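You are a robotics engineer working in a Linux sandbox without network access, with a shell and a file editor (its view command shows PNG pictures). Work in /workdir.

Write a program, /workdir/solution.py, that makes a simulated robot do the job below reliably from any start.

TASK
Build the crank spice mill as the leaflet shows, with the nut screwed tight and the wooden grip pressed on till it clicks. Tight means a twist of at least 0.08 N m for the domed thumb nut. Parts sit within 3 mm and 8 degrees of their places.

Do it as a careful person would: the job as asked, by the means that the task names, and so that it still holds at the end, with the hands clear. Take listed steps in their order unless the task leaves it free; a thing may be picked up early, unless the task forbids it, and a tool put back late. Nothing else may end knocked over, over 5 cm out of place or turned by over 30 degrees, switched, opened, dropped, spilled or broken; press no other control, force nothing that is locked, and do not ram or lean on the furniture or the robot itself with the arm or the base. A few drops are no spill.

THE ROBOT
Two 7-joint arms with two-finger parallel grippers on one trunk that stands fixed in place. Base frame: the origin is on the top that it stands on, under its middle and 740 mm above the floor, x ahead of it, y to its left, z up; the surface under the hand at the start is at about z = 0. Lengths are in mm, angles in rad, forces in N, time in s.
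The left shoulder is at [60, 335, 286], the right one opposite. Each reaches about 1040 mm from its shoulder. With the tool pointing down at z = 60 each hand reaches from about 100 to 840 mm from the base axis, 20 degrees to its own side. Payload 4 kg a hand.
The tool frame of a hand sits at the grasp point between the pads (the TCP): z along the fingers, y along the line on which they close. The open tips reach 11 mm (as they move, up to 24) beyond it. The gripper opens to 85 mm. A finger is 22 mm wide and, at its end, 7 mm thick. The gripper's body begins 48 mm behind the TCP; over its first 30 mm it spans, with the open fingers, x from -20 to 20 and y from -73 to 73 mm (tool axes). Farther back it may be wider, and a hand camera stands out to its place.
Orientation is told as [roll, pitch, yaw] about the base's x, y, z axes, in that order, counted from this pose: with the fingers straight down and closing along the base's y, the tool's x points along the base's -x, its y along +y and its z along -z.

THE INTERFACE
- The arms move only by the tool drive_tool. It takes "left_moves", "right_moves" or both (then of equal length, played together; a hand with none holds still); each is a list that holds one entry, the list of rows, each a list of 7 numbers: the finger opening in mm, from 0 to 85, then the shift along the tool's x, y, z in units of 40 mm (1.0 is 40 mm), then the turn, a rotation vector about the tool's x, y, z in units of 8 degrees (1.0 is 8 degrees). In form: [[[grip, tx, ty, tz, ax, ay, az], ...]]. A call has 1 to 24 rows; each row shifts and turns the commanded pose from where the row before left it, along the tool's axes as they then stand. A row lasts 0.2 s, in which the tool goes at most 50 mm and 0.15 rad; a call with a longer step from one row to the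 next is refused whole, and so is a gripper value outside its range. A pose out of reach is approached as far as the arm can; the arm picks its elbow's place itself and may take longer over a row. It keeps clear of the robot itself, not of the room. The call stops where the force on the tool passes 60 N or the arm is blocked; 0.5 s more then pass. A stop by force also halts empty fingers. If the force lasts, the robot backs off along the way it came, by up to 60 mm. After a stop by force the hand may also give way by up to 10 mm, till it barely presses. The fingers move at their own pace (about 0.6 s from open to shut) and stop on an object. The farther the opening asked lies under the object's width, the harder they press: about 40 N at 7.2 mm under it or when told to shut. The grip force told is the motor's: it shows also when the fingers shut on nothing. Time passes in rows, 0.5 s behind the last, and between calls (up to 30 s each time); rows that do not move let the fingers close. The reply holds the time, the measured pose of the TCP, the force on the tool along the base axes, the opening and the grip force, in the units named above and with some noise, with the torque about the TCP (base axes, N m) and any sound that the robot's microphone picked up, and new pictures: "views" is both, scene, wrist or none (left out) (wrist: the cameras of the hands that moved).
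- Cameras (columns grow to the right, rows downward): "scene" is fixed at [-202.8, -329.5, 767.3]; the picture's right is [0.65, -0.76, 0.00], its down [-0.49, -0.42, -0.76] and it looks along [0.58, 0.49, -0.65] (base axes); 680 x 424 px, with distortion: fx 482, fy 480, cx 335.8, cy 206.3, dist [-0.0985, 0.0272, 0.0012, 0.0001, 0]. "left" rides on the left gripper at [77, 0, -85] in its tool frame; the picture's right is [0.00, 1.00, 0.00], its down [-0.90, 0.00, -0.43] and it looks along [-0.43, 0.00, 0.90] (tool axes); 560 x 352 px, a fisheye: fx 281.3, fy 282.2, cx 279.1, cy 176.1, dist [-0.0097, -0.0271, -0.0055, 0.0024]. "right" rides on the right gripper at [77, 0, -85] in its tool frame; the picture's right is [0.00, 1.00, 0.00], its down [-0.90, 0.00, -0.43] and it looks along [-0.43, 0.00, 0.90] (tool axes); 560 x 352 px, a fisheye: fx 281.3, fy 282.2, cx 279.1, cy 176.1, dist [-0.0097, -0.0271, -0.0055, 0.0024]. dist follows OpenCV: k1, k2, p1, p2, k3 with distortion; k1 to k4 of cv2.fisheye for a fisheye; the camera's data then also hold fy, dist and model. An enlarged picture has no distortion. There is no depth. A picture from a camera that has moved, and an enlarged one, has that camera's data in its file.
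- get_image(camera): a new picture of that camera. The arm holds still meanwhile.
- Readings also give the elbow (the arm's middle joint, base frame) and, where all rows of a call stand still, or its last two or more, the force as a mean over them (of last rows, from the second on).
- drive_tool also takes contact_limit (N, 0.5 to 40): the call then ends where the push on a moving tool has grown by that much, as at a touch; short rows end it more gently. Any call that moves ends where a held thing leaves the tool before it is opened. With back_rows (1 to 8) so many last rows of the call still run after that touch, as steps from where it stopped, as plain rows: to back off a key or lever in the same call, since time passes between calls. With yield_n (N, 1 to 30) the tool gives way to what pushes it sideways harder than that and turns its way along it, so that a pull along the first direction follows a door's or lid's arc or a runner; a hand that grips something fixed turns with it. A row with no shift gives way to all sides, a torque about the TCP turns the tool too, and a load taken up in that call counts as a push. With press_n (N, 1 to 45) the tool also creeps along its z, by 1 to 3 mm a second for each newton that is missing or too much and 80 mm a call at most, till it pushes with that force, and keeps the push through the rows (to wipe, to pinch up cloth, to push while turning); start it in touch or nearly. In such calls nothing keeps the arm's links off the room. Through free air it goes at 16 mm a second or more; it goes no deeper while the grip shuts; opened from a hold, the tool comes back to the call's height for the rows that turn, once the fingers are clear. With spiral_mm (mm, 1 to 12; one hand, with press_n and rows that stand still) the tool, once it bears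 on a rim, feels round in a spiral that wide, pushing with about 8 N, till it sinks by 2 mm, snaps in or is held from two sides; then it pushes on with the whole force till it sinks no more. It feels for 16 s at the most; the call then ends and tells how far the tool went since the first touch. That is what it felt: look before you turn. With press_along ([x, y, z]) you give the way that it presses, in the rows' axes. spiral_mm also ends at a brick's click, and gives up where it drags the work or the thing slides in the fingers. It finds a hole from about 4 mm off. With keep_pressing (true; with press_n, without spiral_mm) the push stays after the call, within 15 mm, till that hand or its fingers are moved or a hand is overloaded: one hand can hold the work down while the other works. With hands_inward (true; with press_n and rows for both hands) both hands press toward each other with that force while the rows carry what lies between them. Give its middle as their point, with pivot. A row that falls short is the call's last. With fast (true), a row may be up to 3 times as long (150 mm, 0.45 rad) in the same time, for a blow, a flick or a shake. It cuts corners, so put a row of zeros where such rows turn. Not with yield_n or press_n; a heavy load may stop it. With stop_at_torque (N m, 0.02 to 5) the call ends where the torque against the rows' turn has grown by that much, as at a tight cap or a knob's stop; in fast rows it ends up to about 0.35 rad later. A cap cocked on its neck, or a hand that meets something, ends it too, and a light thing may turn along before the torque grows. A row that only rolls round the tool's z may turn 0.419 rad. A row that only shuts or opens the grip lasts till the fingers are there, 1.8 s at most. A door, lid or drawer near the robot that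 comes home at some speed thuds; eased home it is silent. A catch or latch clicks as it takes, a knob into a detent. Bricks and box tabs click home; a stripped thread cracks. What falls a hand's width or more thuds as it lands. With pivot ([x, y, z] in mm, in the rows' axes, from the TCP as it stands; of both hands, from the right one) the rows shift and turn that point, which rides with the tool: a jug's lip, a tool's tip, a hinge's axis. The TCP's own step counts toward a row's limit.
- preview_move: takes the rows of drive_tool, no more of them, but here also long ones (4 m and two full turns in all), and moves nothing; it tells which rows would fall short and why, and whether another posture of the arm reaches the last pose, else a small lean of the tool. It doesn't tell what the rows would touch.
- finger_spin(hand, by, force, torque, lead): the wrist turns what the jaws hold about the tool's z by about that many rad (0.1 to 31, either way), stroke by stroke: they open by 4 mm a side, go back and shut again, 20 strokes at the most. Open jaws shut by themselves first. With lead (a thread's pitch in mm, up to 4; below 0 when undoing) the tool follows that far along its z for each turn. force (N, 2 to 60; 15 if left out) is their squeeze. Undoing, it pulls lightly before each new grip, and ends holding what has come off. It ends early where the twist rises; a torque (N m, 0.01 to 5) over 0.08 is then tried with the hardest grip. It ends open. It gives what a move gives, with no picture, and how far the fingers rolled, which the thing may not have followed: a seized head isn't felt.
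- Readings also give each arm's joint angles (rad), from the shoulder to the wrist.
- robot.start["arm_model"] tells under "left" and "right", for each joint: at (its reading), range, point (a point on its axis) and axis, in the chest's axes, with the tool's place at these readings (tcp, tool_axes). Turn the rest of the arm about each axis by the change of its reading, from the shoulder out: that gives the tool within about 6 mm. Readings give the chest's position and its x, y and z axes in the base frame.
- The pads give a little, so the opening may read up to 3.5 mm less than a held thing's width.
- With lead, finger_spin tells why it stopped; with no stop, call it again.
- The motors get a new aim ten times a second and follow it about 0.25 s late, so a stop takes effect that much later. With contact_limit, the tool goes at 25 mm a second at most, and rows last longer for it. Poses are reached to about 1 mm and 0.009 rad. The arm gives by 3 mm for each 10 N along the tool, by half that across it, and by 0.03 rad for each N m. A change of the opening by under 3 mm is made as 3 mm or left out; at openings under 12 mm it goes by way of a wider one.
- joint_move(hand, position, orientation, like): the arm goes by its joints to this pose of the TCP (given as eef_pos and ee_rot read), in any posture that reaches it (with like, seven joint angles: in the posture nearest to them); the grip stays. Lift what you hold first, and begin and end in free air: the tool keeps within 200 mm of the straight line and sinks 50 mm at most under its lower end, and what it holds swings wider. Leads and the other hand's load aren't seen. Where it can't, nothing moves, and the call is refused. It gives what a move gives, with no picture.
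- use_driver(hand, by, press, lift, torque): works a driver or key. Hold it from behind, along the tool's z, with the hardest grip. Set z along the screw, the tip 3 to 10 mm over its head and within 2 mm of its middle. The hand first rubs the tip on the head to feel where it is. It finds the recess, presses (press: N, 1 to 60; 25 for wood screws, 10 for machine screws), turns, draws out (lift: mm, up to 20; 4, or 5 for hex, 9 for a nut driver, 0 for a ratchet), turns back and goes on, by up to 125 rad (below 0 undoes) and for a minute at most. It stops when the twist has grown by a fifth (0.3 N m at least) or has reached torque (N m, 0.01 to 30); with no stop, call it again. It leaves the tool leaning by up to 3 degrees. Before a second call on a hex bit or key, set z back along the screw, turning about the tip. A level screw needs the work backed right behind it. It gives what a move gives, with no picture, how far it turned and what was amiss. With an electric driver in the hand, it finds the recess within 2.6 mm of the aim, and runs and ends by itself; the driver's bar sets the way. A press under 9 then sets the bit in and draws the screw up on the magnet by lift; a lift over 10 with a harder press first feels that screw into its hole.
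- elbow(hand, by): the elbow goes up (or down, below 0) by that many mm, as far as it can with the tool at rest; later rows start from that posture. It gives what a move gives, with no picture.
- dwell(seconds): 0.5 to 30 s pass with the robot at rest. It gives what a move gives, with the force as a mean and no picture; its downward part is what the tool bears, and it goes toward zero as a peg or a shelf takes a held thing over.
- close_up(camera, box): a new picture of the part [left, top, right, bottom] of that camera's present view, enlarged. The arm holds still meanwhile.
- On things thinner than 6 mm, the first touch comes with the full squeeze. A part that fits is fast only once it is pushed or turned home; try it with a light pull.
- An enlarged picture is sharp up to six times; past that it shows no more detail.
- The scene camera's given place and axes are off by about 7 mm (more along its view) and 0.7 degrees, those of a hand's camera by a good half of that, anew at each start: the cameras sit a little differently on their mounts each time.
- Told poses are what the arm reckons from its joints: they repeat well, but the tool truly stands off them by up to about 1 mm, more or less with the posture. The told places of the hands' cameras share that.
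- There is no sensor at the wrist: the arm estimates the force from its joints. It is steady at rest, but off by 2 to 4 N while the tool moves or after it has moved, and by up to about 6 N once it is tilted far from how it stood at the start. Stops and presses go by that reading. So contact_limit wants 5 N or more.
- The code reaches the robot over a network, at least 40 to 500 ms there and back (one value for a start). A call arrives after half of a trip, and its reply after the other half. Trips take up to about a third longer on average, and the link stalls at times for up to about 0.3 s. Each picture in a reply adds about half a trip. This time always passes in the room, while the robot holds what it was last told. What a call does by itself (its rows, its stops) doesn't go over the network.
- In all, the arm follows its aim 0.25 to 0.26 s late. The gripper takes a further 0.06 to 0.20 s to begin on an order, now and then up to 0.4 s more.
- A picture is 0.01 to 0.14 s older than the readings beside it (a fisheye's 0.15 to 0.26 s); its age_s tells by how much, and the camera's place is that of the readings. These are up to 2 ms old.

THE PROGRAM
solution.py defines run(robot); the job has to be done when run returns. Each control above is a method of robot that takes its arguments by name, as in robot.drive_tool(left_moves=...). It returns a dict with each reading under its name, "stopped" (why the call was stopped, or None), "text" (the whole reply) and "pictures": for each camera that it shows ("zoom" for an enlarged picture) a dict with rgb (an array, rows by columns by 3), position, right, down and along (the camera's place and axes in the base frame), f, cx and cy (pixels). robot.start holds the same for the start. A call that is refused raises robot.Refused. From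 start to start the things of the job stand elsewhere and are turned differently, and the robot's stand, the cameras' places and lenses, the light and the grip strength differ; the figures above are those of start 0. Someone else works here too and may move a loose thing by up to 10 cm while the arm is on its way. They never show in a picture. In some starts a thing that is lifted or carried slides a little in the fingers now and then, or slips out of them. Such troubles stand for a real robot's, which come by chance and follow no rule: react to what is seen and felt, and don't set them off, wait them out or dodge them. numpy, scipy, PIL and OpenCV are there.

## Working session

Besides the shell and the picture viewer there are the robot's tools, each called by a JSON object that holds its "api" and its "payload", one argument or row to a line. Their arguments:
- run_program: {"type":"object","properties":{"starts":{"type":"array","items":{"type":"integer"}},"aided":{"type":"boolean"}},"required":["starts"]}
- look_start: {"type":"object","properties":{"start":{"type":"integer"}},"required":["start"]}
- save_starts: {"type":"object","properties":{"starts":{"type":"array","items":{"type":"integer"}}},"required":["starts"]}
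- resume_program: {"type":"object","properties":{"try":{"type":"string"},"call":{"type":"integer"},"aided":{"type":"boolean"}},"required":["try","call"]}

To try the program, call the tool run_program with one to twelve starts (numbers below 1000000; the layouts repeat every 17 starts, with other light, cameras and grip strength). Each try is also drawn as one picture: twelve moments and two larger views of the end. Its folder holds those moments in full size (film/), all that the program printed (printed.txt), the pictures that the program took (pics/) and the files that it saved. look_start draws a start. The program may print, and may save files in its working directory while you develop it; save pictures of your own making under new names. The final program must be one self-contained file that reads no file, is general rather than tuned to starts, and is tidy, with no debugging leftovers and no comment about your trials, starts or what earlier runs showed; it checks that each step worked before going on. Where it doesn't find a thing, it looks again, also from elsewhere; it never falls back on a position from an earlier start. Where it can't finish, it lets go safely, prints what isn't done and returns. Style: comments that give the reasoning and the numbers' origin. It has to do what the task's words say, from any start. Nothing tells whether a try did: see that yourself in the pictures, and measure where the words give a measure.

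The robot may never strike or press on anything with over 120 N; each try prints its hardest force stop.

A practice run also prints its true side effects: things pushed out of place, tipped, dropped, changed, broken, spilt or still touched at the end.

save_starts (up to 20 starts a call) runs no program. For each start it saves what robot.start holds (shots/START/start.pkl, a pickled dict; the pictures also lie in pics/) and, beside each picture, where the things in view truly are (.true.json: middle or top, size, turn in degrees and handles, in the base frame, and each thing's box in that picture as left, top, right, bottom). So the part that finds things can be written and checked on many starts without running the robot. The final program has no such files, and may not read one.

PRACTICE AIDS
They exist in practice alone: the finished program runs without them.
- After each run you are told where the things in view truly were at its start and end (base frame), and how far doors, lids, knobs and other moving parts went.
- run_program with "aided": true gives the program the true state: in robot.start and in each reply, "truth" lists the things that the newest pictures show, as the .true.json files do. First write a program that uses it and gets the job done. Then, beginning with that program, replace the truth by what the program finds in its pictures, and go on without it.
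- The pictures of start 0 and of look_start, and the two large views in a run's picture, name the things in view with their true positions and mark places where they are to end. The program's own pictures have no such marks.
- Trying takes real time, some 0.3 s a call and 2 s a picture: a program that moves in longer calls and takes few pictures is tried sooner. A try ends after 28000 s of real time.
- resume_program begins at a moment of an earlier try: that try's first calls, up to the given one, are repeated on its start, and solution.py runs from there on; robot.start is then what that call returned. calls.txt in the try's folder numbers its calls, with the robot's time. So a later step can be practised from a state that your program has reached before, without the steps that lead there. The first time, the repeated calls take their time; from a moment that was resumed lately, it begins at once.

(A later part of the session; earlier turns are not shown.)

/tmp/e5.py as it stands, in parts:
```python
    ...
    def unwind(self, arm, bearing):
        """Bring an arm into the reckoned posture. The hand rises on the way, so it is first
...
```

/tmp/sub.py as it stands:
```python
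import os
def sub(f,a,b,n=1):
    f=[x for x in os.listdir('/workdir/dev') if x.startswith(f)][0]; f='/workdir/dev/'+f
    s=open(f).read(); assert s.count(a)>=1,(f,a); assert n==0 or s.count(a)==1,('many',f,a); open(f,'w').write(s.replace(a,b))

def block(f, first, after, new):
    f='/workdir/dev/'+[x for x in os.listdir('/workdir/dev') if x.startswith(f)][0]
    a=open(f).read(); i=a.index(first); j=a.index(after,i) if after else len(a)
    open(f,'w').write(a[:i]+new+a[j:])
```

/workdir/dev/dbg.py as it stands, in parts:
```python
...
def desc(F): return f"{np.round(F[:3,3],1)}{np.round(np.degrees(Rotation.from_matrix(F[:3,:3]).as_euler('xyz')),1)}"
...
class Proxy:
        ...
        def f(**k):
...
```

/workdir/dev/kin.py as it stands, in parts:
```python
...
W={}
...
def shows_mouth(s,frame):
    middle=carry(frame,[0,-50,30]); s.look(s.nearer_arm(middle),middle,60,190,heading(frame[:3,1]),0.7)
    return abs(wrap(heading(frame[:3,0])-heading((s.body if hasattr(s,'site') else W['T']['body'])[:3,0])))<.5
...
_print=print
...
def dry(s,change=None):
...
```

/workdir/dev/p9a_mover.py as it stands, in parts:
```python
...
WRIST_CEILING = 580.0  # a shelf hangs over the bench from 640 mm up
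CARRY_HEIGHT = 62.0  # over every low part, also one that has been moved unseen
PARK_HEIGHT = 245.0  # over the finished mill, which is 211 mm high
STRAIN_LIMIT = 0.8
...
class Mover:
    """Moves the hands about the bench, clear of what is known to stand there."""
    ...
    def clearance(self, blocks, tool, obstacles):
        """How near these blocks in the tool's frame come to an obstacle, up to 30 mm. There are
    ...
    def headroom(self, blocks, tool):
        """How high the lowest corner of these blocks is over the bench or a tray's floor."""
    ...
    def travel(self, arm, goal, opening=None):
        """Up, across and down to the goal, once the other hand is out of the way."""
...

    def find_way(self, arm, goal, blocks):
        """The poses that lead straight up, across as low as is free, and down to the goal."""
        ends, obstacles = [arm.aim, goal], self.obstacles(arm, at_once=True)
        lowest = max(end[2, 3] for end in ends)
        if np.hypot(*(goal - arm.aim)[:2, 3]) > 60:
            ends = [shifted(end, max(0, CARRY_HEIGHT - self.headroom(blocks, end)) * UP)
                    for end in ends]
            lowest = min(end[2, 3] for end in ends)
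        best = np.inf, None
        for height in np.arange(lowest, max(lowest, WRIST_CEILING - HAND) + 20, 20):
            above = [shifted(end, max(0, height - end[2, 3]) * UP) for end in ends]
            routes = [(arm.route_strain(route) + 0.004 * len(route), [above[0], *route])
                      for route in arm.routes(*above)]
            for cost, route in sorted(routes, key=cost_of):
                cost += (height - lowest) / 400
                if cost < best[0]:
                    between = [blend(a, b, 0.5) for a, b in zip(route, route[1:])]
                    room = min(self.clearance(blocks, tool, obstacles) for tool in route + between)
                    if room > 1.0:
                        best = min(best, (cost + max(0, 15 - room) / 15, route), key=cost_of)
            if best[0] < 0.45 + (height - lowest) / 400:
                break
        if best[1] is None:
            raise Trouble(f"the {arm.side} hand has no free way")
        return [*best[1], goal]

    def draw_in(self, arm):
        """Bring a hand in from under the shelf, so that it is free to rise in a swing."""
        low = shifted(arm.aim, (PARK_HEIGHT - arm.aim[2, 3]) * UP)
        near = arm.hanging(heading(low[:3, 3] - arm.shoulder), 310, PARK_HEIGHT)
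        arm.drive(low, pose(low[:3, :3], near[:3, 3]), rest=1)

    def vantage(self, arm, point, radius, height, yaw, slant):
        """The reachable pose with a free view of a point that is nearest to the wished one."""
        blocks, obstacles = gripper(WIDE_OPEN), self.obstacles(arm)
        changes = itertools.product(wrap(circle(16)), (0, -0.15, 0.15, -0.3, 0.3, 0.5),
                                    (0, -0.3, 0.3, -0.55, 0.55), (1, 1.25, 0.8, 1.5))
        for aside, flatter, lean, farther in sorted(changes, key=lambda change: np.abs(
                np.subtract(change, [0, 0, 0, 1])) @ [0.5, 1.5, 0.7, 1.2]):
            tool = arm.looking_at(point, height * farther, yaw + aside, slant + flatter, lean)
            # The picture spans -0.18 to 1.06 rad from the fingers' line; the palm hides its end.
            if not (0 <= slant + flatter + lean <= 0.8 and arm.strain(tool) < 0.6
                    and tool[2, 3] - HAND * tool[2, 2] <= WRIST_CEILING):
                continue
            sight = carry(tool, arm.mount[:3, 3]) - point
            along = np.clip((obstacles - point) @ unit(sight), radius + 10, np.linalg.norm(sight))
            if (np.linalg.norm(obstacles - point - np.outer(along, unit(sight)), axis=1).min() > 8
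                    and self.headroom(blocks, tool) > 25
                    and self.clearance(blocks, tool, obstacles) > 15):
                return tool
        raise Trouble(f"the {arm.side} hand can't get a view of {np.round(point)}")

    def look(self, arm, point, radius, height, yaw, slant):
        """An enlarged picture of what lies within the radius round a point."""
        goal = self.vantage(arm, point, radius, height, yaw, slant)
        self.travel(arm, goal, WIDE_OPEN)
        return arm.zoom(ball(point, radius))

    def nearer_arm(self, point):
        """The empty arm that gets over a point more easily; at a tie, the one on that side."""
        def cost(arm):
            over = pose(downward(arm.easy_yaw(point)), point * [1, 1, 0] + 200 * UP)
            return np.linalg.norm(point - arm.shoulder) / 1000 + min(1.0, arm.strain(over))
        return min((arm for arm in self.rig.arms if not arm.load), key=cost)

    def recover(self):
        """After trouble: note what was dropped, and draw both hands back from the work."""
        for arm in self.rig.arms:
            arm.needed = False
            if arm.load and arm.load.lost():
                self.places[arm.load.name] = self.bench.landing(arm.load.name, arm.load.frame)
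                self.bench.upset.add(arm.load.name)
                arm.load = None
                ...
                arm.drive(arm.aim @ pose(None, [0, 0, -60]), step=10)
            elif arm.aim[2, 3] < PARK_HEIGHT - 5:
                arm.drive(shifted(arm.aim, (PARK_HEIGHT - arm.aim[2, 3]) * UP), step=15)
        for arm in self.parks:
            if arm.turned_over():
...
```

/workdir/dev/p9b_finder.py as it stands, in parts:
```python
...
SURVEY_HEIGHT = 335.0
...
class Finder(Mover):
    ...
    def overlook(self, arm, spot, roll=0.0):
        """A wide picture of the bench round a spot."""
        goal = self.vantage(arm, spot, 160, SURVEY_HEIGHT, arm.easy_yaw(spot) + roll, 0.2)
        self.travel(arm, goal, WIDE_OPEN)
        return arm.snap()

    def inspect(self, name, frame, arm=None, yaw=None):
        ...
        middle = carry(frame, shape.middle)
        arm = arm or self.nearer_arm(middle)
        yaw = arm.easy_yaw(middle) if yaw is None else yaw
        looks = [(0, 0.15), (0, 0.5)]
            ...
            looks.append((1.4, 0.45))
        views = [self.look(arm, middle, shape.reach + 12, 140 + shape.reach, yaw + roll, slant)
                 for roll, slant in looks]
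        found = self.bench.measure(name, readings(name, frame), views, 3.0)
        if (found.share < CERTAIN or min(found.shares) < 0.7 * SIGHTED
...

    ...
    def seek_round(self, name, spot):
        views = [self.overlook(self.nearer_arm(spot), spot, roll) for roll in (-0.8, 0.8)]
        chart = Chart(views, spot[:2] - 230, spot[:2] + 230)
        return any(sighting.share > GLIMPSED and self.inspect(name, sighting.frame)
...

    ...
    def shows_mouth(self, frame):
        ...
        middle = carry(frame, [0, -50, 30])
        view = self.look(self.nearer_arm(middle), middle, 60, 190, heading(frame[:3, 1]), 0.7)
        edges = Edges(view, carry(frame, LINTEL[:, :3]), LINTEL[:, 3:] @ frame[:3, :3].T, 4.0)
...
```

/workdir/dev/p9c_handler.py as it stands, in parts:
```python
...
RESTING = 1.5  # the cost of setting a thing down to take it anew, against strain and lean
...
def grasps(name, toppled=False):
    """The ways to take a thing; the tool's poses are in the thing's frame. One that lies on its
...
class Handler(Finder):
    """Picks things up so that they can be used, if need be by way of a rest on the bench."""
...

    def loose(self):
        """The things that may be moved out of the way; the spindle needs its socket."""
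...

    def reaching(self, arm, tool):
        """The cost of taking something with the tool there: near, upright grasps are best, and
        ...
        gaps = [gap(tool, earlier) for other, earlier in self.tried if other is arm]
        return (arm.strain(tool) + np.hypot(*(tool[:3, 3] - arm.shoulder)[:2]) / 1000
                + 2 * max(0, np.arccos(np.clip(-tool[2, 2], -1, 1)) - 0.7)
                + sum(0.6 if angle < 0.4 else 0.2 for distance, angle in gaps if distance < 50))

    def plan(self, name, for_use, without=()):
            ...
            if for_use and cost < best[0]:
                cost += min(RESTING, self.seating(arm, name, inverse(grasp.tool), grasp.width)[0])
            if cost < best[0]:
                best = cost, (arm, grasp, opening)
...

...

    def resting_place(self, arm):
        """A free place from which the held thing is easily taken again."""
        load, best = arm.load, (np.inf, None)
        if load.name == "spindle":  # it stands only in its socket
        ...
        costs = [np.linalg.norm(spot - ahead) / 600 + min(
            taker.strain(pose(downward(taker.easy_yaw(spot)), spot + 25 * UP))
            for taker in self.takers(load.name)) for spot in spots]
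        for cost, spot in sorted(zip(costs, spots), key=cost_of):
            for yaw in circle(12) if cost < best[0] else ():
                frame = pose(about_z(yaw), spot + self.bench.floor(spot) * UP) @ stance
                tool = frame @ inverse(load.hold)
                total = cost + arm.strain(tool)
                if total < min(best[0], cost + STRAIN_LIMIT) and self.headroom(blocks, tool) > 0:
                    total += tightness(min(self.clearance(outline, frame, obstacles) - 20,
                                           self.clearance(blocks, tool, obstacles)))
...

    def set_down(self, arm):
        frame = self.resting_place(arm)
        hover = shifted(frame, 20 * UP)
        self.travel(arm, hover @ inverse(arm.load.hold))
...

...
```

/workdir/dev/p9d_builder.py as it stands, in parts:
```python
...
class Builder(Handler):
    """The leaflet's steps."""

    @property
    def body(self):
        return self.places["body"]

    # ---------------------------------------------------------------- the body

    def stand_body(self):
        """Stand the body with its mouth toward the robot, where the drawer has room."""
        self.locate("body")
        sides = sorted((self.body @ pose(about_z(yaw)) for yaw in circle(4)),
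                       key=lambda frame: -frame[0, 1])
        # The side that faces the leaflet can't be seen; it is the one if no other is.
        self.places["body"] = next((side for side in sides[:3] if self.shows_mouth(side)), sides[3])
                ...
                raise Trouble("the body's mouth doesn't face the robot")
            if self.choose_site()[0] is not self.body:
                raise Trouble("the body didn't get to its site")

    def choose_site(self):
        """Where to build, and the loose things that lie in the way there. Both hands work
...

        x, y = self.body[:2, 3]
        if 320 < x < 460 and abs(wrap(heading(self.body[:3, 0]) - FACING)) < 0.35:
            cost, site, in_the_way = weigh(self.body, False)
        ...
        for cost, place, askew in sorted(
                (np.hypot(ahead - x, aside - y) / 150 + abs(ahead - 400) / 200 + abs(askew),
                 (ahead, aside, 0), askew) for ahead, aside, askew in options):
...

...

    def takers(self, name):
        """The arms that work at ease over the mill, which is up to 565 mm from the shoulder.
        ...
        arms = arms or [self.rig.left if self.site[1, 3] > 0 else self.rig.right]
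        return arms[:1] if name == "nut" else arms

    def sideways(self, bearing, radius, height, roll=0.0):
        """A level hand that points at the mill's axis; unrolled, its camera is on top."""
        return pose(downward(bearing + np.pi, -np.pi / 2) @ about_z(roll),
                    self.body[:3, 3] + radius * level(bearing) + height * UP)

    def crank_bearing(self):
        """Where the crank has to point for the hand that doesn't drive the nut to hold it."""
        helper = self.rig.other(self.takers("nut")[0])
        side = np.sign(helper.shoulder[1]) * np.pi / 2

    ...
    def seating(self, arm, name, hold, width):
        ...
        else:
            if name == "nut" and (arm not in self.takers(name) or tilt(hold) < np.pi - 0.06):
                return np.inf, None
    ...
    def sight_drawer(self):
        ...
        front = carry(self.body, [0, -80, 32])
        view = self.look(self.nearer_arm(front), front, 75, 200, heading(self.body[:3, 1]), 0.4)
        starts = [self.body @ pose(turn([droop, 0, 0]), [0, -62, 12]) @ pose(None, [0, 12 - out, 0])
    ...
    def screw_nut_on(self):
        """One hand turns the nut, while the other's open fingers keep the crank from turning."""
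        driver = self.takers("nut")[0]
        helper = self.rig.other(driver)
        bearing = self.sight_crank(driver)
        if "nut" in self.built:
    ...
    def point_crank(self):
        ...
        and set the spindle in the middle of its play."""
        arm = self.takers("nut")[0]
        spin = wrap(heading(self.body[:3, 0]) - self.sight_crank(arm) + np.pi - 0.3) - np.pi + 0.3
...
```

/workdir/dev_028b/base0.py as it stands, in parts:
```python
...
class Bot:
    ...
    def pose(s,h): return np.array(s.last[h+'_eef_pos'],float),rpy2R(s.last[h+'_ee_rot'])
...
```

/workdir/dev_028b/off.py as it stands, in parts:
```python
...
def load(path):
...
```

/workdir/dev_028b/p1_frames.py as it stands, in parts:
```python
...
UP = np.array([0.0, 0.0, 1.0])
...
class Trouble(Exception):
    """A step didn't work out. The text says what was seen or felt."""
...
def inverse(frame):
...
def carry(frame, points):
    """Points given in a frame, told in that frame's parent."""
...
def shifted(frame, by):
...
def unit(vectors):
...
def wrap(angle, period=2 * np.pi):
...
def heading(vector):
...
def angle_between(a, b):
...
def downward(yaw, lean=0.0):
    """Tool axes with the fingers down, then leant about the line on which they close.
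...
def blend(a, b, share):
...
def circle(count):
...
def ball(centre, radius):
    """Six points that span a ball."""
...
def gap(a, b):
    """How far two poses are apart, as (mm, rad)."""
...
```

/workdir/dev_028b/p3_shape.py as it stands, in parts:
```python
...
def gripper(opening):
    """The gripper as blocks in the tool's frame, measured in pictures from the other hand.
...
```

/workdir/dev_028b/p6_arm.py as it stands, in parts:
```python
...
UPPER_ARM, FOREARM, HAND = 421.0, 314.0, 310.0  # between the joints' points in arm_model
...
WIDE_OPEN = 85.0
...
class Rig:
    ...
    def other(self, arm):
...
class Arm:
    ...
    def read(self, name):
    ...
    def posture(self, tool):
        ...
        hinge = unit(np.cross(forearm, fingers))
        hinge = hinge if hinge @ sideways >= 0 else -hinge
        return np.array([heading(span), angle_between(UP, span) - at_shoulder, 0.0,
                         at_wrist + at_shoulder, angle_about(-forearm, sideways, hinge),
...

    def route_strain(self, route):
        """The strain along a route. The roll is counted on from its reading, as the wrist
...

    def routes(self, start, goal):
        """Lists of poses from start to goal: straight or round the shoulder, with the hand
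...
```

```bash
cd /workdir; export OMP_NUM_THREADS=1; cat > /tmp/k3.py <<'E'
import sys; A=sys.argv[1:]; sys.argv=sys.argv[:1]
exec(open('/workdir/dev/kin.py').read())
_fw=Mover.find_way
def fw(s,arm,goal,blocks):
    w=_fw(s,arm,goal,blocks); c=arm.route_strain(w); st=traceback.extract_stack()
    if c>float(A[1]): _print(W['step'],arm.side,'<'.join(f.name for f in st[::-1][2:6]),'cost %.2f'%c,'from',arm.aim[:3,3].round(),'roll %.1f'%(arm.read('joint angles')[6]*arm.mirror[6]),'to',goal[:3,3].round(),arm.posture(goal)[0].round(1),'top',max(t[2,3] for t in w).round(),'strains',np.round([arm.strain(t) for t in w[::max(1,len(w)//6)]],1))
    return w
Mover.find_way=fw
_cs=Builder.choose_site
def cs(s):
    r=_cs(s); _print('site',r[0][:2,3],r[1]); return r
Builder.choose_site=cs
_sd2=Handler.set_down
def sd(s,arm):
    n=arm.load.name; _sd2(s,arm); _print('set down',n,arm.side,desc(s.places[n]))
    W['sd']=W.get('sd',0)+1
    if W['sd']>8: sys.exit()
Handler.set_down=sd
dry(int(A[0]))
E
(python3 /tmp/k3.py 5 0.9 > /tmp/k1.txt 2>&1 &); python3 /tmp/k3.py 12 0.9 > /tmp/k2.txt 2>&1; cat /tmp/k1.txt /tmp/k2.txt | sed -E 's/  +/ /g' | cut -c1-240
```

```text
survey left travel<look<survey<attempt cost 3.12 from [283. 199. 273.] roll 0.0 to [260. 150. 188.] [-0.7 0.1 0. 2.2 0. 0.9 1.7] top 273.0 strains [0.2 0.5 0.7 1. 1.2 1.2]
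stand_body right travel<look<shows_mouth<<genexpr> cost 20.53 from [167. 146. 135.] roll 2.2 to [243. 318. 135.] [1.3 1. 0. 0.7 0. 1.4 0.6] top 135.0 strains [0.1 1.2 0.6 0.5 0.5 0.5 0.4]
site [330. 194.] []
stand_body right park<travel<grasp<grasp cost 19.28 from [243. 318. 135.] roll 6.9 to [ 387. -286. 245.] [ 0.1 0.1 0. 1.9 0. 1.1 -0. ] top 245.0 strains [0.4 0. 0. 0. 0. 0. ]
stand_body right travel<look<inspect<locate cost 16.04 from [ 387. -286. 245.] roll 6.3 to [311. 157. 196.] [ 1.1 0.7 0. 1.3 -0. 1.2 0. ] top 245.0 strains [0.4 0. 0. 0. 0. 0. ]
stand_body right travel<look<inspect<locate cost 15.98 from [311. 157. 196.] roll 6.3 to [354. 241. 196.] [1.1 0.9 0. 0.8 0. 1.4 0. ] top 196.0 strains [0. 0. 0. 0. 0.2 0.2]
stand_body right travel<look<shows_mouth<stand_body cost 17.12 from [354. 241. 196.] roll 6.3 to [197. 194. 135.] [ 1.3 0.7 0. 1.4 -0. 1. 1.8] top 196.0 strains [0.2 0. 0. 0.5 1.3 0.2]
site [330. 194.] []
set down drawer left [135. 189.98 0. ] [ 0. 0. -150.]
crank right travel<set_down<sd<fetch cost 15.44 from [194. 92. 59.] roll 0.2 to [290. 486. 57.] [ 1.2 1.2 0. 0.9 -0.4 0.5 0.7] top 117.0 strains [0. 0. 0.7 1.1 2.4 1.6 0.1]
set down crank right [368.45 494. 4. ] [ -0. 0. 180.]
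crank right park<travel<look<inspect cost 14.35 from [290. 470. 59.] roll -5.6 to [ 387. -286. 245.] [ 0.1 0.1 0. 1.9 0. 1.1 -0. ] top 245.0 strains [0. 0.8 1.1 1.2 0. 0.1]
screw_nut_on left travel<look<sight_crank<screw_nut_on cost 0.99 from [325. 148. 238.] roll 1.7 to [327. 152. 266.] [-0.6 0.1 0. 1.9 0. 1.1 -0.7] top 266.0 strains [0.9 0.5 0.3 0.2 0.4 0.5]
screw_nut_on left travel<put_on<screw_nut_on<attempt cost 1.12 from [301. -93. 54.] roll 0.0 to [315. 203. 233.] [-0.5 0. 0. 2.1 -0. 1. -0.1] top 251.0 strains [0. 0. 0. 0. 0.5 0.9]
screw_nut_on right travel<screw_nut_on<attempt<attempt cost 2.32 from [ 387. -286. 245.] roll 0.0 to [315. 45. 177.] [ 0.3 1.2 0. 2.5 1.2 -1.8 -2.7] top 245.0 strains [0.4 0. 0. 0. 0. 0. 1. ]
screw_nut_on right park<travel<look<sight_crank cost 2.31 from [315. 45. 177.] roll -2.7 to [ 387. -286. 245.] [ 0.1 0.1 0. 1.9 0. 1.1 -0. ] top 245.0 strains [1. 0. 0. 0. 0. 0. 0.4]
screw_nut_on left travel<look<sight_crank<screw_nut_on cost 1.00 from [330. 194. 253.] roll -0.1 to [327. 151. 265.] [-0.6 0.1 0. 1.9 0. 1.1 -0.7] top 265.0 strains [0.8 0.7 0.7 0.6 0.6 0.6]
press_grip_on right travel<press_grip_on<attempt<attempt cost 2.63 from [ 387. -286. 245.] roll 0.0 to [315. 45. 198.] [ 0.3 1.1 0. 2.5 1.2 -1.7 -2.7] top 245.0 strains [0.4 0. 0. 0. 0. 0. 1.1]
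point_crank right park<travel<look<sight_crank cost 2.62 from [315. 45. 198.] roll -2.7 to [ 387. -286. 245.] [ 0.1 0.1 0. 1.9 0. 1.1 -0. ] top 245.0 strains [1.1 0. 0. 0. 0. 0. 0.4]
point_crank left travel<grasp<grasp<take_nut cost 1.00 from [329. 154. 265.] roll 0.7 to [330. 194. 241.] [-0.5 0.1 0. 2. 0. 1.1 -0. ] top 265.0 strains [0.6 0.6 0.7 0.7 0.8 0.7]
point_crank left travel<look<sight_crank<point_crank cost 0.99 from [330. 194. 242.] roll 0.0 to [331. 151. 265.] [-0.6 0.1 0. 1.9 -0. 1.1 -0.7] top 265.0 strains [0.8 0.7 0.7 0.6 0.6 0.5 0.5]
5 OK 91s calls 301 t 770 worst (6.89, 'right', 'stand_body', [243.0, 318.0, 135.0], [1.3, 1.0, 0.0, 0.7, -0.0, 1.4, 6.9], 692) 
 body:l draw:l0.4 draw:r ring:l0.6 spin:l hopp:l cove:r coll:r sett:r cran:r cran:l nut:l grip:l0.4 nut:l
survey left travel<look<survey<attempt cost 3.54 from [321. 258. 273.] roll -0.0 to [323. 237. 227.] [-0.7 0.1 0. 2.1 -0.3 1.1 2.1] top 273.0 strains [0.1 0.5 0.9 1.2 1.3 1.1 0.5]
survey left travel<look<survey<attempt cost 0.98 from [323. 237. 227.] roll 2.1 to [325. 241. 128.] [-0.3 0.2 0. 2.3 0. 0.6 1.6] top 227.0 strains [0.5 0.8 0.8 0. ]
site [330. 255.] []
site [330. 255.] []
set down drawer left [135. 220.98 0. ] [ 0. 0. -150.]
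set down drawer left [135. 220.98 0. ] [ 0. 0. -150.]
set down drawer left [135. 220.98 0. ] [ 0. 0. -150.]
slide_drawer_in right travel<set_down<sd<fetch cost 8.29 from [156. 184. 49.] roll -2.0 to [139. 189. 44.] [1.5 0.8 0. 1.7 0.4 0.6 1.8] top 289.0 strains [0.5 0.6 0.9 1.3 1.3 0.9 0.6 0.7 0.7 0.7]
set down drawer right [175.98 210. -0. ] [ -0. 0. 120.]
slide_drawer_in right travel<look<inspect<locate cost 6.55 from [131. 184. 245.] roll -4.3 to [189. 218. 145.] [ 1.3 0.7 0. 1.3 -0. 1.1 2.3] top 245.0 strains [0.7 0.7 0.7 0.7 0.7 0.6 0.6]
slide_drawer_in right travel<look<inspect<locate cost 5.87 from [189. 218. 145.] roll -4.0 to [ 78. 153. 145.] [ 1.5 0.6 0. 1.6 -0. 0.9 2.1] top 145.0 strains [0.6 0.6 0.7 0.7 0.6 0.5 0.5]
slide_drawer_in right travel<grasp<grasp<pick cost 5.88 from [ 78. 153. 145.] roll -4.2 to [164. 203. 62.] [1.4 0.8 0. 1.5 0. 0.9 2.3] top 145.0 strains [0.5 0.6 0.6 0.7 0.7 0.7 0.7]
slide_drawer_in right travel<enter_drawer<slide_drawer_in<attempt cost 5.90 from [164. 203. 47.] roll -4.0 to [195. 247. 47.] [ 1.3 0.9 0. 1.3 -0. 1. -1.2] top 127.0 strains [0.7 0.8 1.4 1. 0.7 0.7 0.7 0.7]
set down crank left [308.45 75. 4. ] [ 0. 0. 180.]
set down nut right [240. 45. 4.] [ 0. -0. 0.]
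set down nut left [240. 45. 4.] [-0. -0. -0.]
set down nut right [240. 45. 4.] [ 0. -0. 0.]
set down nut left [240. 45. 4.] [-0. -0. -0.]
```

```bash
cd /workdir; export OMP_NUM_THREADS=1; cat > /tmp/e8.py <<'E'
exec(open('/tmp/sub.py').read())
block('p6', '    def route_strain(', '    def routes(', '''    def effort(self, tool):
        """The strain, with a leaning to near poses: far ones leave few routes to them."""
        distance = np.hypot(*(tool[:3, 3] - self.shoulder)[:2])
        return self.strain(tool) + distance / 1000 + max(0, distance - 600) / 150

    def route_strain(self, route, roll):
        """The strain along a route. The roll is counted on from that at its start, as the
        wrist can't pass from one end of its range to the other."""
        strains = list(map(self.strain, route))
        rolls = np.abs(np.unwrap([roll, *(self.posture(tool)[0][6] for tool in route)]))
        return (max(0.3, *strains) + 0.3 * np.mean(strains)
                + 5 * max(0, rolls.max() - 3.0, max(strains) - 0.9))

''')
block('p9a', '    def find_way(', '    def draw_in(', '''    def find_way(self, arm, goal, blocks):
        """The poses that lead to the goal, if need be by way of a place with room to unwind."""
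        roll = arm.read("joint angles")[6] * arm.mirror[6]
        obstacles = self.obstacles(arm, at_once=True)
        best = self.leg(arm, [arm.aim, goal], roll, blocks, obstacles)
        for aside, height in itertools.product((0, -0.5, 0.5), (PARK_HEIGHT, 150)):
            hub = arm.hanging(heading(goal[:3, 3] - arm.shoulder) + aside, 380, height)
            if best[0] > 1.5 and self.clearance(blocks, hub, obstacles) > 15:
                costs, (first, second) = zip(self.leg(arm, [arm.aim, hub], roll, blocks, obstacles),
                                             self.leg(arm, [hub, goal], 0.0, blocks, obstacles))
                best = min(best, (max(costs) + 0.3, first + second), key=cost_of)
        if best[0] == np.inf:
            raise Trouble(f"the {arm.side} hand has no free way")
        return best[1]

    def leg(self, arm, ends, roll, blocks, obstacles):
        """The cost and the poses of a way straight up, across as low as is free, and down."""
        goal, best = ends[1], (np.inf, [])
        if np.hypot(*(goal - ends[0])[:2, 3]) > 60:
            ends = [shifted(end, max(0, CARRY_HEIGHT - self.headroom(blocks, end)) * UP)
                    for end in ends]
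        lowest, highest = sorted(end[2, 3] for end in ends)
        for height in np.arange(lowest, max(highest, WRIST_CEILING - HAND) + 20, 20):
            above = [shifted(end, max(0, height - end[2, 3]) * UP) for end in ends]
            routes = [(arm.route_strain(route, roll) + 0.004 * len(route), [above[0], *route])
                      for route in arm.routes(*above)]
            for cost, route in sorted(routes, key=cost_of):
                cost += (height - lowest) / 400
                if cost < best[0]:
                    between = [blend(a, b, 0.5) for a, b in zip(route, route[1:])]
                    room = min(self.clearance(blocks, tool, obstacles) for tool in route + between)
                    if room > 1.0:
                        cost += max(0, 15 - room) / 15
                        best = min(best, (cost, [*route, goal]), key=cost_of)
            if best[0] < 0.45 + (height - lowest) / 400:
                break
        return best

''')
block('p9a', '    def vantage(', '    def recover(', '''    def vantage(self, arm, point, radius, height, yaw, slant):
        """The reachable pose with a free view of a point that is nearest to the wished one,
        after its cost."""
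        blocks, obstacles = gripper(WIDE_OPEN), self.obstacles(arm)
        changes = itertools.product(wrap(circle(16)), (0, -0.15, 0.15, -0.3, 0.3, 0.5),
                                    (0, -0.3, 0.3, -0.55, 0.55), (0, 0.25, -0.2, 0.5))
        for cost, (aside, flatter, lean, farther) in sorted(
                ((np.abs(change) @ [0.5, 1.5, 0.7, 1.2], change) for change in changes),
                key=cost_of):
            tool = arm.looking_at(point, height * (1 + farther), yaw + aside, slant + flatter, lean)
            # The picture spans -0.18 to 1.06 rad from the fingers' line; the palm hides its end.
            if not (0 <= slant + flatter + lean <= 0.8 and arm.strain(tool) < 0.6
                    and tool[2, 3] - HAND * tool[2, 2] <= WRIST_CEILING):
                continue
            sight = carry(tool, arm.mount[:3, 3]) - point
            along = np.clip((obstacles - point) @ unit(sight), radius + 10, np.linalg.norm(sight))
            if (np.linalg.norm(obstacles - point - np.outer(along, unit(sight)), axis=1).min() > 8
                    and self.headroom(blocks, tool) > 25
                    and self.clearance(blocks, tool, obstacles) > 15):
                return 2 * cost + arm.effort(tool), tool
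        return np.inf, None

    def viewer(self, point, radius, height, yaw, slant):
        """The empty arm that gets such a view most easily; the yaw may be left to it."""
        def cost(arm):
            wish = arm.easy_yaw(point) if yaw is None else yaw
            return self.vantage(arm, point, radius, height, wish, slant)[0]
        return min((arm for arm in self.rig.arms if not arm.load), key=cost)

    def face(self, arm, point, *view):
        """Bring a hand's camera to such a view."""
        tool = self.vantage(arm, point, *view)[1]
        if tool is None:
            raise Trouble(f"the {arm.side} hand can't get a view of {np.round(point)}")
        self.travel(arm, tool, WIDE_OPEN)

    def look(self, arm, point, radius, *view):
        """An enlarged picture of what lies within the radius round a point. With None for the
        arm, the better one is taken."""
        arm = arm or self.viewer(point, radius, *view)
        self.face(arm, point, radius, *view)
        return arm.zoom(ball(point, radius))

''')
sub('p9a', '''            elif arm.aim[2, 3] < PARK_HEIGHT - 5:
                arm.drive(shifted(arm.aim, (PARK_HEIGHT - arm.aim[2, 3]) * UP), step=15)
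''', '''            elif arm.aim[2, 3] < PARK_HEIGHT - 5:
                arm.drive(shifted(arm.aim, min(80, PARK_HEIGHT - arm.aim[2, 3]) * UP), step=15)
''')
sub('p9b', '''        goal = self.vantage(arm, spot, 160, SURVEY_HEIGHT, arm.easy_yaw(spot) + roll, 0.2)
        self.travel(arm, goal, WIDE_OPEN)
''', '''        self.face(arm, spot, 160, SURVEY_HEIGHT, arm.easy_yaw(spot) + roll, 0.2)
''')
sub('p9b', '''        arm = arm or self.nearer_arm(middle)
''', '''        patch = middle, shape.reach + 12, 140 + shape.reach
        arm = arm or self.viewer(*patch, None, 0.3)
''')
sub('p9b', '''        views = [self.look(arm, middle, shape.reach + 12, 140 + shape.reach, yaw + roll, slant)
                 for roll, slant in looks]
''', '''        views = [self.look(arm, *patch, yaw + roll, slant) for roll, slant in looks]
''')
sub('p9b', '''        views = [self.overlook(self.nearer_arm(spot), spot, roll) for roll in (-0.8, 0.8)]
''', '''        arm = self.viewer(spot, 160, SURVEY_HEIGHT, None, 0.2)
        views = [self.overlook(arm, spot, roll) for roll in (-0.8, 0.8)]
''')
sub('p9b', 'self.look(self.nearer_arm(middle), middle', 'self.look(None, middle')
sub('p9d', 'self.look(self.nearer_arm(front), front', 'self.look(None, front')
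sub('kin', 's.look(s.nearer_arm(middle),middle', 's.look(None,middle')
# handler
block('p9c', '    def takers(', '    def loose(', '')
sub('p9c', '''        return (arm.strain(tool) + np.hypot(*(tool[:3, 3] - arm.shoulder)[:2]) / 1000
                + 2 * max(0, np.arccos(np.clip(-tool[2, 2], -1, 1)) - 0.7)
''', '''        return (arm.effort(tool) + 2 * max(0, angle_between(tool[:3, 2], -UP) - 0.7)
''')
sub('p9c', '''                cost += min(RESTING, self.seating(arm, name, inverse(grasp.tool), grasp.width)[0])
''', '''                cost += min(RESTING * (1 + len(self.tried)),
                            self.seating(arm, name, inverse(grasp.tool), grasp.width)[0])
''')
block('p9c', '    def resting_place(', '        load, best = arm.load', '''    def resting_place(self, arm, takers):
        """A free place from which one of these arms easily takes the held thing again."""
''')
sub('p9c', '''            taker.strain(pose(downward(taker.easy_yaw(spot)), spot + 25 * UP))
            for taker in self.takers(load.name)) for spot in spots]''', '''            taker.effort(pose(downward(taker.easy_yaw(spot)), spot + 25 * UP))
            for taker in takers) for spot in spots]''')
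sub('p9c', '''                total = cost + arm.strain(tool)
                if total < min(best[0], cost + STRAIN_LIMIT) and self.headroom(blocks, tool) > 0:
''', '''                total = cost + self.reaching(arm, tool)
                if total < best[0] and self.headroom(blocks, tool) > -1:
''')
sub('p9c', '''            for yaw in circle(12) if cost < best[0] else ():''', '''            for yaw in circle(12) if cost + 0.3 < best[0] else ():''')
sub('p9c', '''    def set_down(self, arm):
        frame = self.resting_place(arm)
''', '''    def set_down(self, arm, takers=()):
        frame = self.resting_place(arm, takers or self.rig.arms)
''')
sub('p9c', '''                return arm
            self.set_down(arm)
''', '''                return arm
            self.set_down(arm, [taker for taker in self.rig.arms if load.name == name and any(
                self.seating(taker, name, inverse(grasp.tool), grasp.width)[0] < 1
                for grasp in grasps(name)[:28])])
''')
# builder
block('p9d', '    def takers(', '    def sideways(', '''    @property
    def driver(self):
        """The arm that drives the nut: the right one, on whose side the small parts lie, as far
        as it works at ease over the mill. That is up to 565 mm from its shoulder."""
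        near = np.hypot(*(self.site[:3, 3] - self.rig.right.shoulder)[:2]) < 565
        return self.rig.right if near else self.rig.left

    @property
    def helper(self):
        return self.rig.other(self.driver)

''')
sub('p9d', '''        """Where the crank has to point for the hand that doesn't drive the nut to hold it."""
        helper = self.rig.other(self.takers("nut")[0])
''', '''        """Where the crank has to point for the helping hand to get at it."""
        helper = self.helper
''')
sub('p9d', 'arm not in self.takers(name)', 'arm is not self.driver')
sub('p9d', '''        driver = self.takers("nut")[0]
        helper = self.rig.other(driver)
''', '''        driver, helper = self.driver, self.helper
''')
sub('p9d', '''        helper = self.rig.other(self.takers("nut")[0])
''', '''        helper = self.helper
''')
sub('p9d', '''arm = self.takers("nut")[0]''', '''arm = self.driver''')
sub('p9d', '''if 320 < x < 460 and''', '''if 365 < x < 450 and''')
sub('p9d', '''(np.hypot(ahead - x, aside - y) / 150 + abs(ahead - 400) / 200 + abs(askew),''', '''(np.hypot(ahead - x, aside - y) / 250 + abs(ahead - 400) / 80 + abs(askew),''')
sub('p9d', '''            if self.choose_site()[0] is not self.body:
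                raise Trouble("the body didn't get to its site")
''', '''            distance, angle = gap(self.body, self.site)
            if distance > 8 or angle > 0.1:
                raise Trouble("the body didn't get to its site")
''')
E
python3 /tmp/e8.py && sh dev/mk.sh; sed -i 's/c=arm.route_strain(w)/c=arm.route_strain(w,arm.read("joint angles")[6]*arm.mirror[6])/; s/^def sd(s,arm):/def sd(s,arm,*a):/; s/_sd2(s,arm)/_sd2(s,arm,*a)/' /tmp/k3.py
(python3 /tmp/k3.py 5 0.9 > /tmp/k1.txt 2>&1 &); python3 /tmp/k3.py 12 0.9 > /tmp/k2.txt 2>&1; sleep 20; cat /tmp/k1.txt /tmp/k2.txt | sed -E 's/  +/ /g' | cut -c1-240
```

```text
site [360. 194.] []
set down drawer left [210. 224. 0.] [ -0. 0. -180.]
set down crank right [183.3 153.22 0. ] [ -0. 0. -150.]
screw_nut_on right travel<screw_nut_on<attempt<attempt cost 2.91 from [ 387. -286. 245.] roll 0.0 to [345. 45. 177.] [ 0.3 1.1 0. 2.4 1.2 -1.7 -2.8] top 245.0 strains [0.4 0. 0. 0. 0. 0. 1. ]
screw_nut_on right park<travel<face<look cost 2.90 from [345. 45. 177.] roll -2.8 to [ 387. -286. 245.] [ 0.1 0.1 0. 1.9 0. 1.1 -0. ] top 245.0 strains [1. 0. 0. 0. 0. 0. 0.4]
press_grip_on right travel<press_grip_on<attempt<attempt cost 3.35 from [ 387. -286. 245.] roll 0.0 to [345. 45. 198.] [ 0.3 1.1 0. 2.4 1.2 -1.7 -2.8] top 245.0 strains [0.4 0. 0. 0. 0. 0. 1. ]
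point_crank right park<travel<face<look cost 3.34 from [345. 45. 198.] roll -2.8 to [ 387. -286. 245.] [ 0.1 0.1 0. 1.9 0. 1.1 -0. ] top 245.0 strains [1. 0. 0. 0. 0. 0. 0.4]
5 OK 75s calls 299 t 778 worst (1.44, 'right', 'press_grip_on', [349.0, 16.0, 202.0], [0.1, 0.9, 0.0, 2.3, 1.5, -1.4, -3.1], 312) 
 body:l draw:l0.4 draw:r ring:l0.6 spin:l hopp:l cove:r coll:r sett:r cran:r cran:r nut:l grip:l0.4 nut:l
site [400. 255.] []
set down drawer left [240. 255. 0.] [ -0. 0. -180.]
cover left travel<face<look<inspect cost 0.91 from [408. 312. 170.] roll -0.6 to [235. 117. 120.] [-0.9 0.3 0. 2.3 0. 0.6 -0.7] top 220.0 strains [0. 0. 0. 0.1 0.3 0.5 0.6 0.7 0.8 0.8 0. ]
cover left travel<put_on<stack<attempt cost 0.93 from [236. 68. 68.] roll -0.6 to [350. 268. 247.] [-0.2 0. 0. 2. 0. 1.1 -0.1] top 265.0 strains [0. 0. 0. 0. 0.3 0.7]
set down crank left [308.45 75. 4. ] [ -0. 0. 180.]
12 OK 81s calls 300 t 782 worst (3.14, 'right', 'press_grip_on', [443.0, 116.0, 198.0], [0.3, 1.1, 0.0, 1.6, 1.6, -1.6, 4.3], 505) 
 body:l draw:l0.4 draw:r ring:l spin:l hopp:l cove:l coll:l sett:l cran:l cran:l nut:l grip:l nut:l
```

```bash
cd /workdir; export OMP_NUM_THREADS=1; cat > /tmp/e9.py <<'E'
exec(open('/tmp/sub.py').read())
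sub('p6', '''        hinge = hinge if hinge @ sideways >= 0 else -hinge
''', '''        # A wrist that is nearly straight bends back sooner than the forearm turns right round.
        if hinge @ sideways < -0.6 * min(1.0, angle_between(forearm, fingers)):
            hinge = -hinge
''')
E
python3 /tmp/e9.py; (python3 dev/kin.py 1 3 5 7 9 11 13 15 > /tmp/k1.txt 2>&1 &) ; timeout 575 python3 dev/kin.py 12 0 2 4 6 8 10 14 16 > /tmp/k2.txt 2>&1; cat /tmp/k1.txt /tmp/k2.txt | sed -E 's/\.0\b//g; s/  +/ /g' | cut -c1-220
```

```text
1 OK 61s calls 288 t 773 worst (0.59, 'left', 'survey', [371, 300, 250], [-0.1, 0.1, 0, 2, 0, 1.1, 0], 416) 
 body:l draw:r ring:l spin:l hopp:l cove:r0.4 coll:r sett:r cran:r0.4 nut:r grip:r0.4 nut:r
3 OK 79s calls 282 t 733 worst (0.55, 'left', 'survey', [371, 271, 250], [-0.2, 0.1, 0, 2, 0, 1.1, 0], 419) 
 body:l draw:l ring:l spin:l hopp:l cove:r coll:r sett:r cran:r nut:r grip:r0.6 nut:r
5 OK 71s calls 299 t 777 worst (1.23, 'right', 'crank', [125, 98, 48], [1, 0.7, 0, 2.3, -1.9, 0.6, 3], 309) 
 body:l draw:l0.4 draw:r ring:l0.6 spin:l hopp:l cove:r coll:r sett:r cran:r cran:r nut:l grip:l0.4 nut:l
7 OK 50s calls 284 t 741 worst (0.71, 'left', 'crank', [446, -48, 243], [-0.8, 0.9, 0, 0.7, -0, 1.9, 1], 692) 
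 body:l draw:l0.6 draw:l ring:l0.7 spin:l hopp:l cove:r coll:r sett:r cran:l nut:r grip:r0.4 nut:r
9 OK 67s calls 274 t 735 worst (0.63, 'right', 'setting ring', [364, -386, 249], [-0.2, 0.1, 0, 2, -0, 1.1, 1.8], 413) 
 body:l draw:l ring:r spin:l hopp:l cove:r0.4 coll:r sett:r cran:r nut:r grip:r0.4 nut:r
11 OK 73s calls 316 t 832 worst (0.62, 'left', 'spindle', [375, 260, 277], [-0.2, 0.1, 0, 1.9, -0, 1.2, 0.1], 441) 
 body:l draw:l0.4 draw:l ring:l0.6 spin:l hopp:l cove:l coll:r sett:r cran:r0.7 cran:l nut:r grip:r0.6 nut:r
13 OK 61s calls 291 t 769 worst (0.57, 'left', 'survey', [371, 285, 250], [-0.1, 0.1, 0, 2, 0, 1.1, 0], 417) 
 body:l draw:r ring:l spin:l hopp:l cove:r coll:r sett:r cran:r cran:r nut:r grip:r0.5 nut:r
15 OK 57s calls 294 t 777 worst (0.67, 'left', 'crank', [210, 66, 247], [-1.1, 0.1, 0, 2, -0, 1.1, -0.5], 407) 
 body:l draw:r ring:l0.5 spin:l hopp:l cove:r coll:r cran:r0.4 sett:l cran:l nut:r grip:l nut:r
12 OK 84s calls 299 t 788 worst (0.87, 'left', 'cover', [350, 268, 265], [-0.2, 0, 0, 2, -0, 1.1, -0.1], 414) 
 body:l draw:l0.4 draw:r ring:l spin:l hopp:l cove:l coll:l sett:l cran:l cran:l nut:l grip:r nut:l
0 OK 79s calls 286 t 736 worst (0.56, 'left', 'survey', [281, 268, 277], [-0.3, 0.1, 0, 1.9, 0, 1.4, 0], 431) 
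 body:l draw:l draw:r ring:l spin:l hopp:l cove:l coll:l sett:r cran:r nut:l grip:l nut:l
2 OK 75s calls 281 t 729 worst (0.59, 'left', 'survey', [371, 297, 250], [-0.1, 0.1, 0, 2, 0, 1.1, 0], 416) 
 draw:l ring:r spin:l hopp:l cove:r coll:r sett:r cran:r cran:r nut:r grip:r0.6 nut:r
4 OK 60s calls 277 t 727 worst (0.62, 'left', 'hopper', [373, 348, 273], [-0.3, 0.1, 0, 2, -0.4, 1.2, 0.3], 421) 
 body:r draw:r ring:l0.4 spin:l hopp:l cove:r coll:r sett:r cran:r0.5 nut:r grip:r0.6 nut:r
6 OK 68s calls 289 t 781 worst (0.59, 'left', 'survey', [371, 299, 250], [-0.1, 0.1, 0, 2, 0, 1.1, 0], 416) 
 body:l draw:l ring:r spin:l hopp:l cove:r0.4 coll:r sett:r cran:r nut:r grip:r0.5 nut:r
8 OK 67s calls 298 t 780 worst (0.61, 'left', 'slide_drawer_in', [293, 402, 164], [0.3, 0.1, 0, 2.3, -0, 0.7, -0.2], 308) 
 body:l draw:l draw:r ring:l0.4 spin:l hopp:l cove:r coll:l sett:r cran:r0.4 nut:l grip:l nut:l
10 OK 76s calls 296 t 793 worst (0.55, 'right', 'press_grip_on', [216, -412, 121], [-0.2, 0.2, 0, 2.4, 0.2, 0.8, 0.4], 280) 
 body:l draw:l ring:r spin:l hopp:l cove:r coll:r sett:r cran:r nut:r grip:r0.4 nut:r
```

```bash
cd /workdir; sh dev/mk.sh; tail -2 /tmp/k1.txt /tmp/k2.txt | cut -c1-200
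```

```text
tail: option used in invalid context -- 2
```

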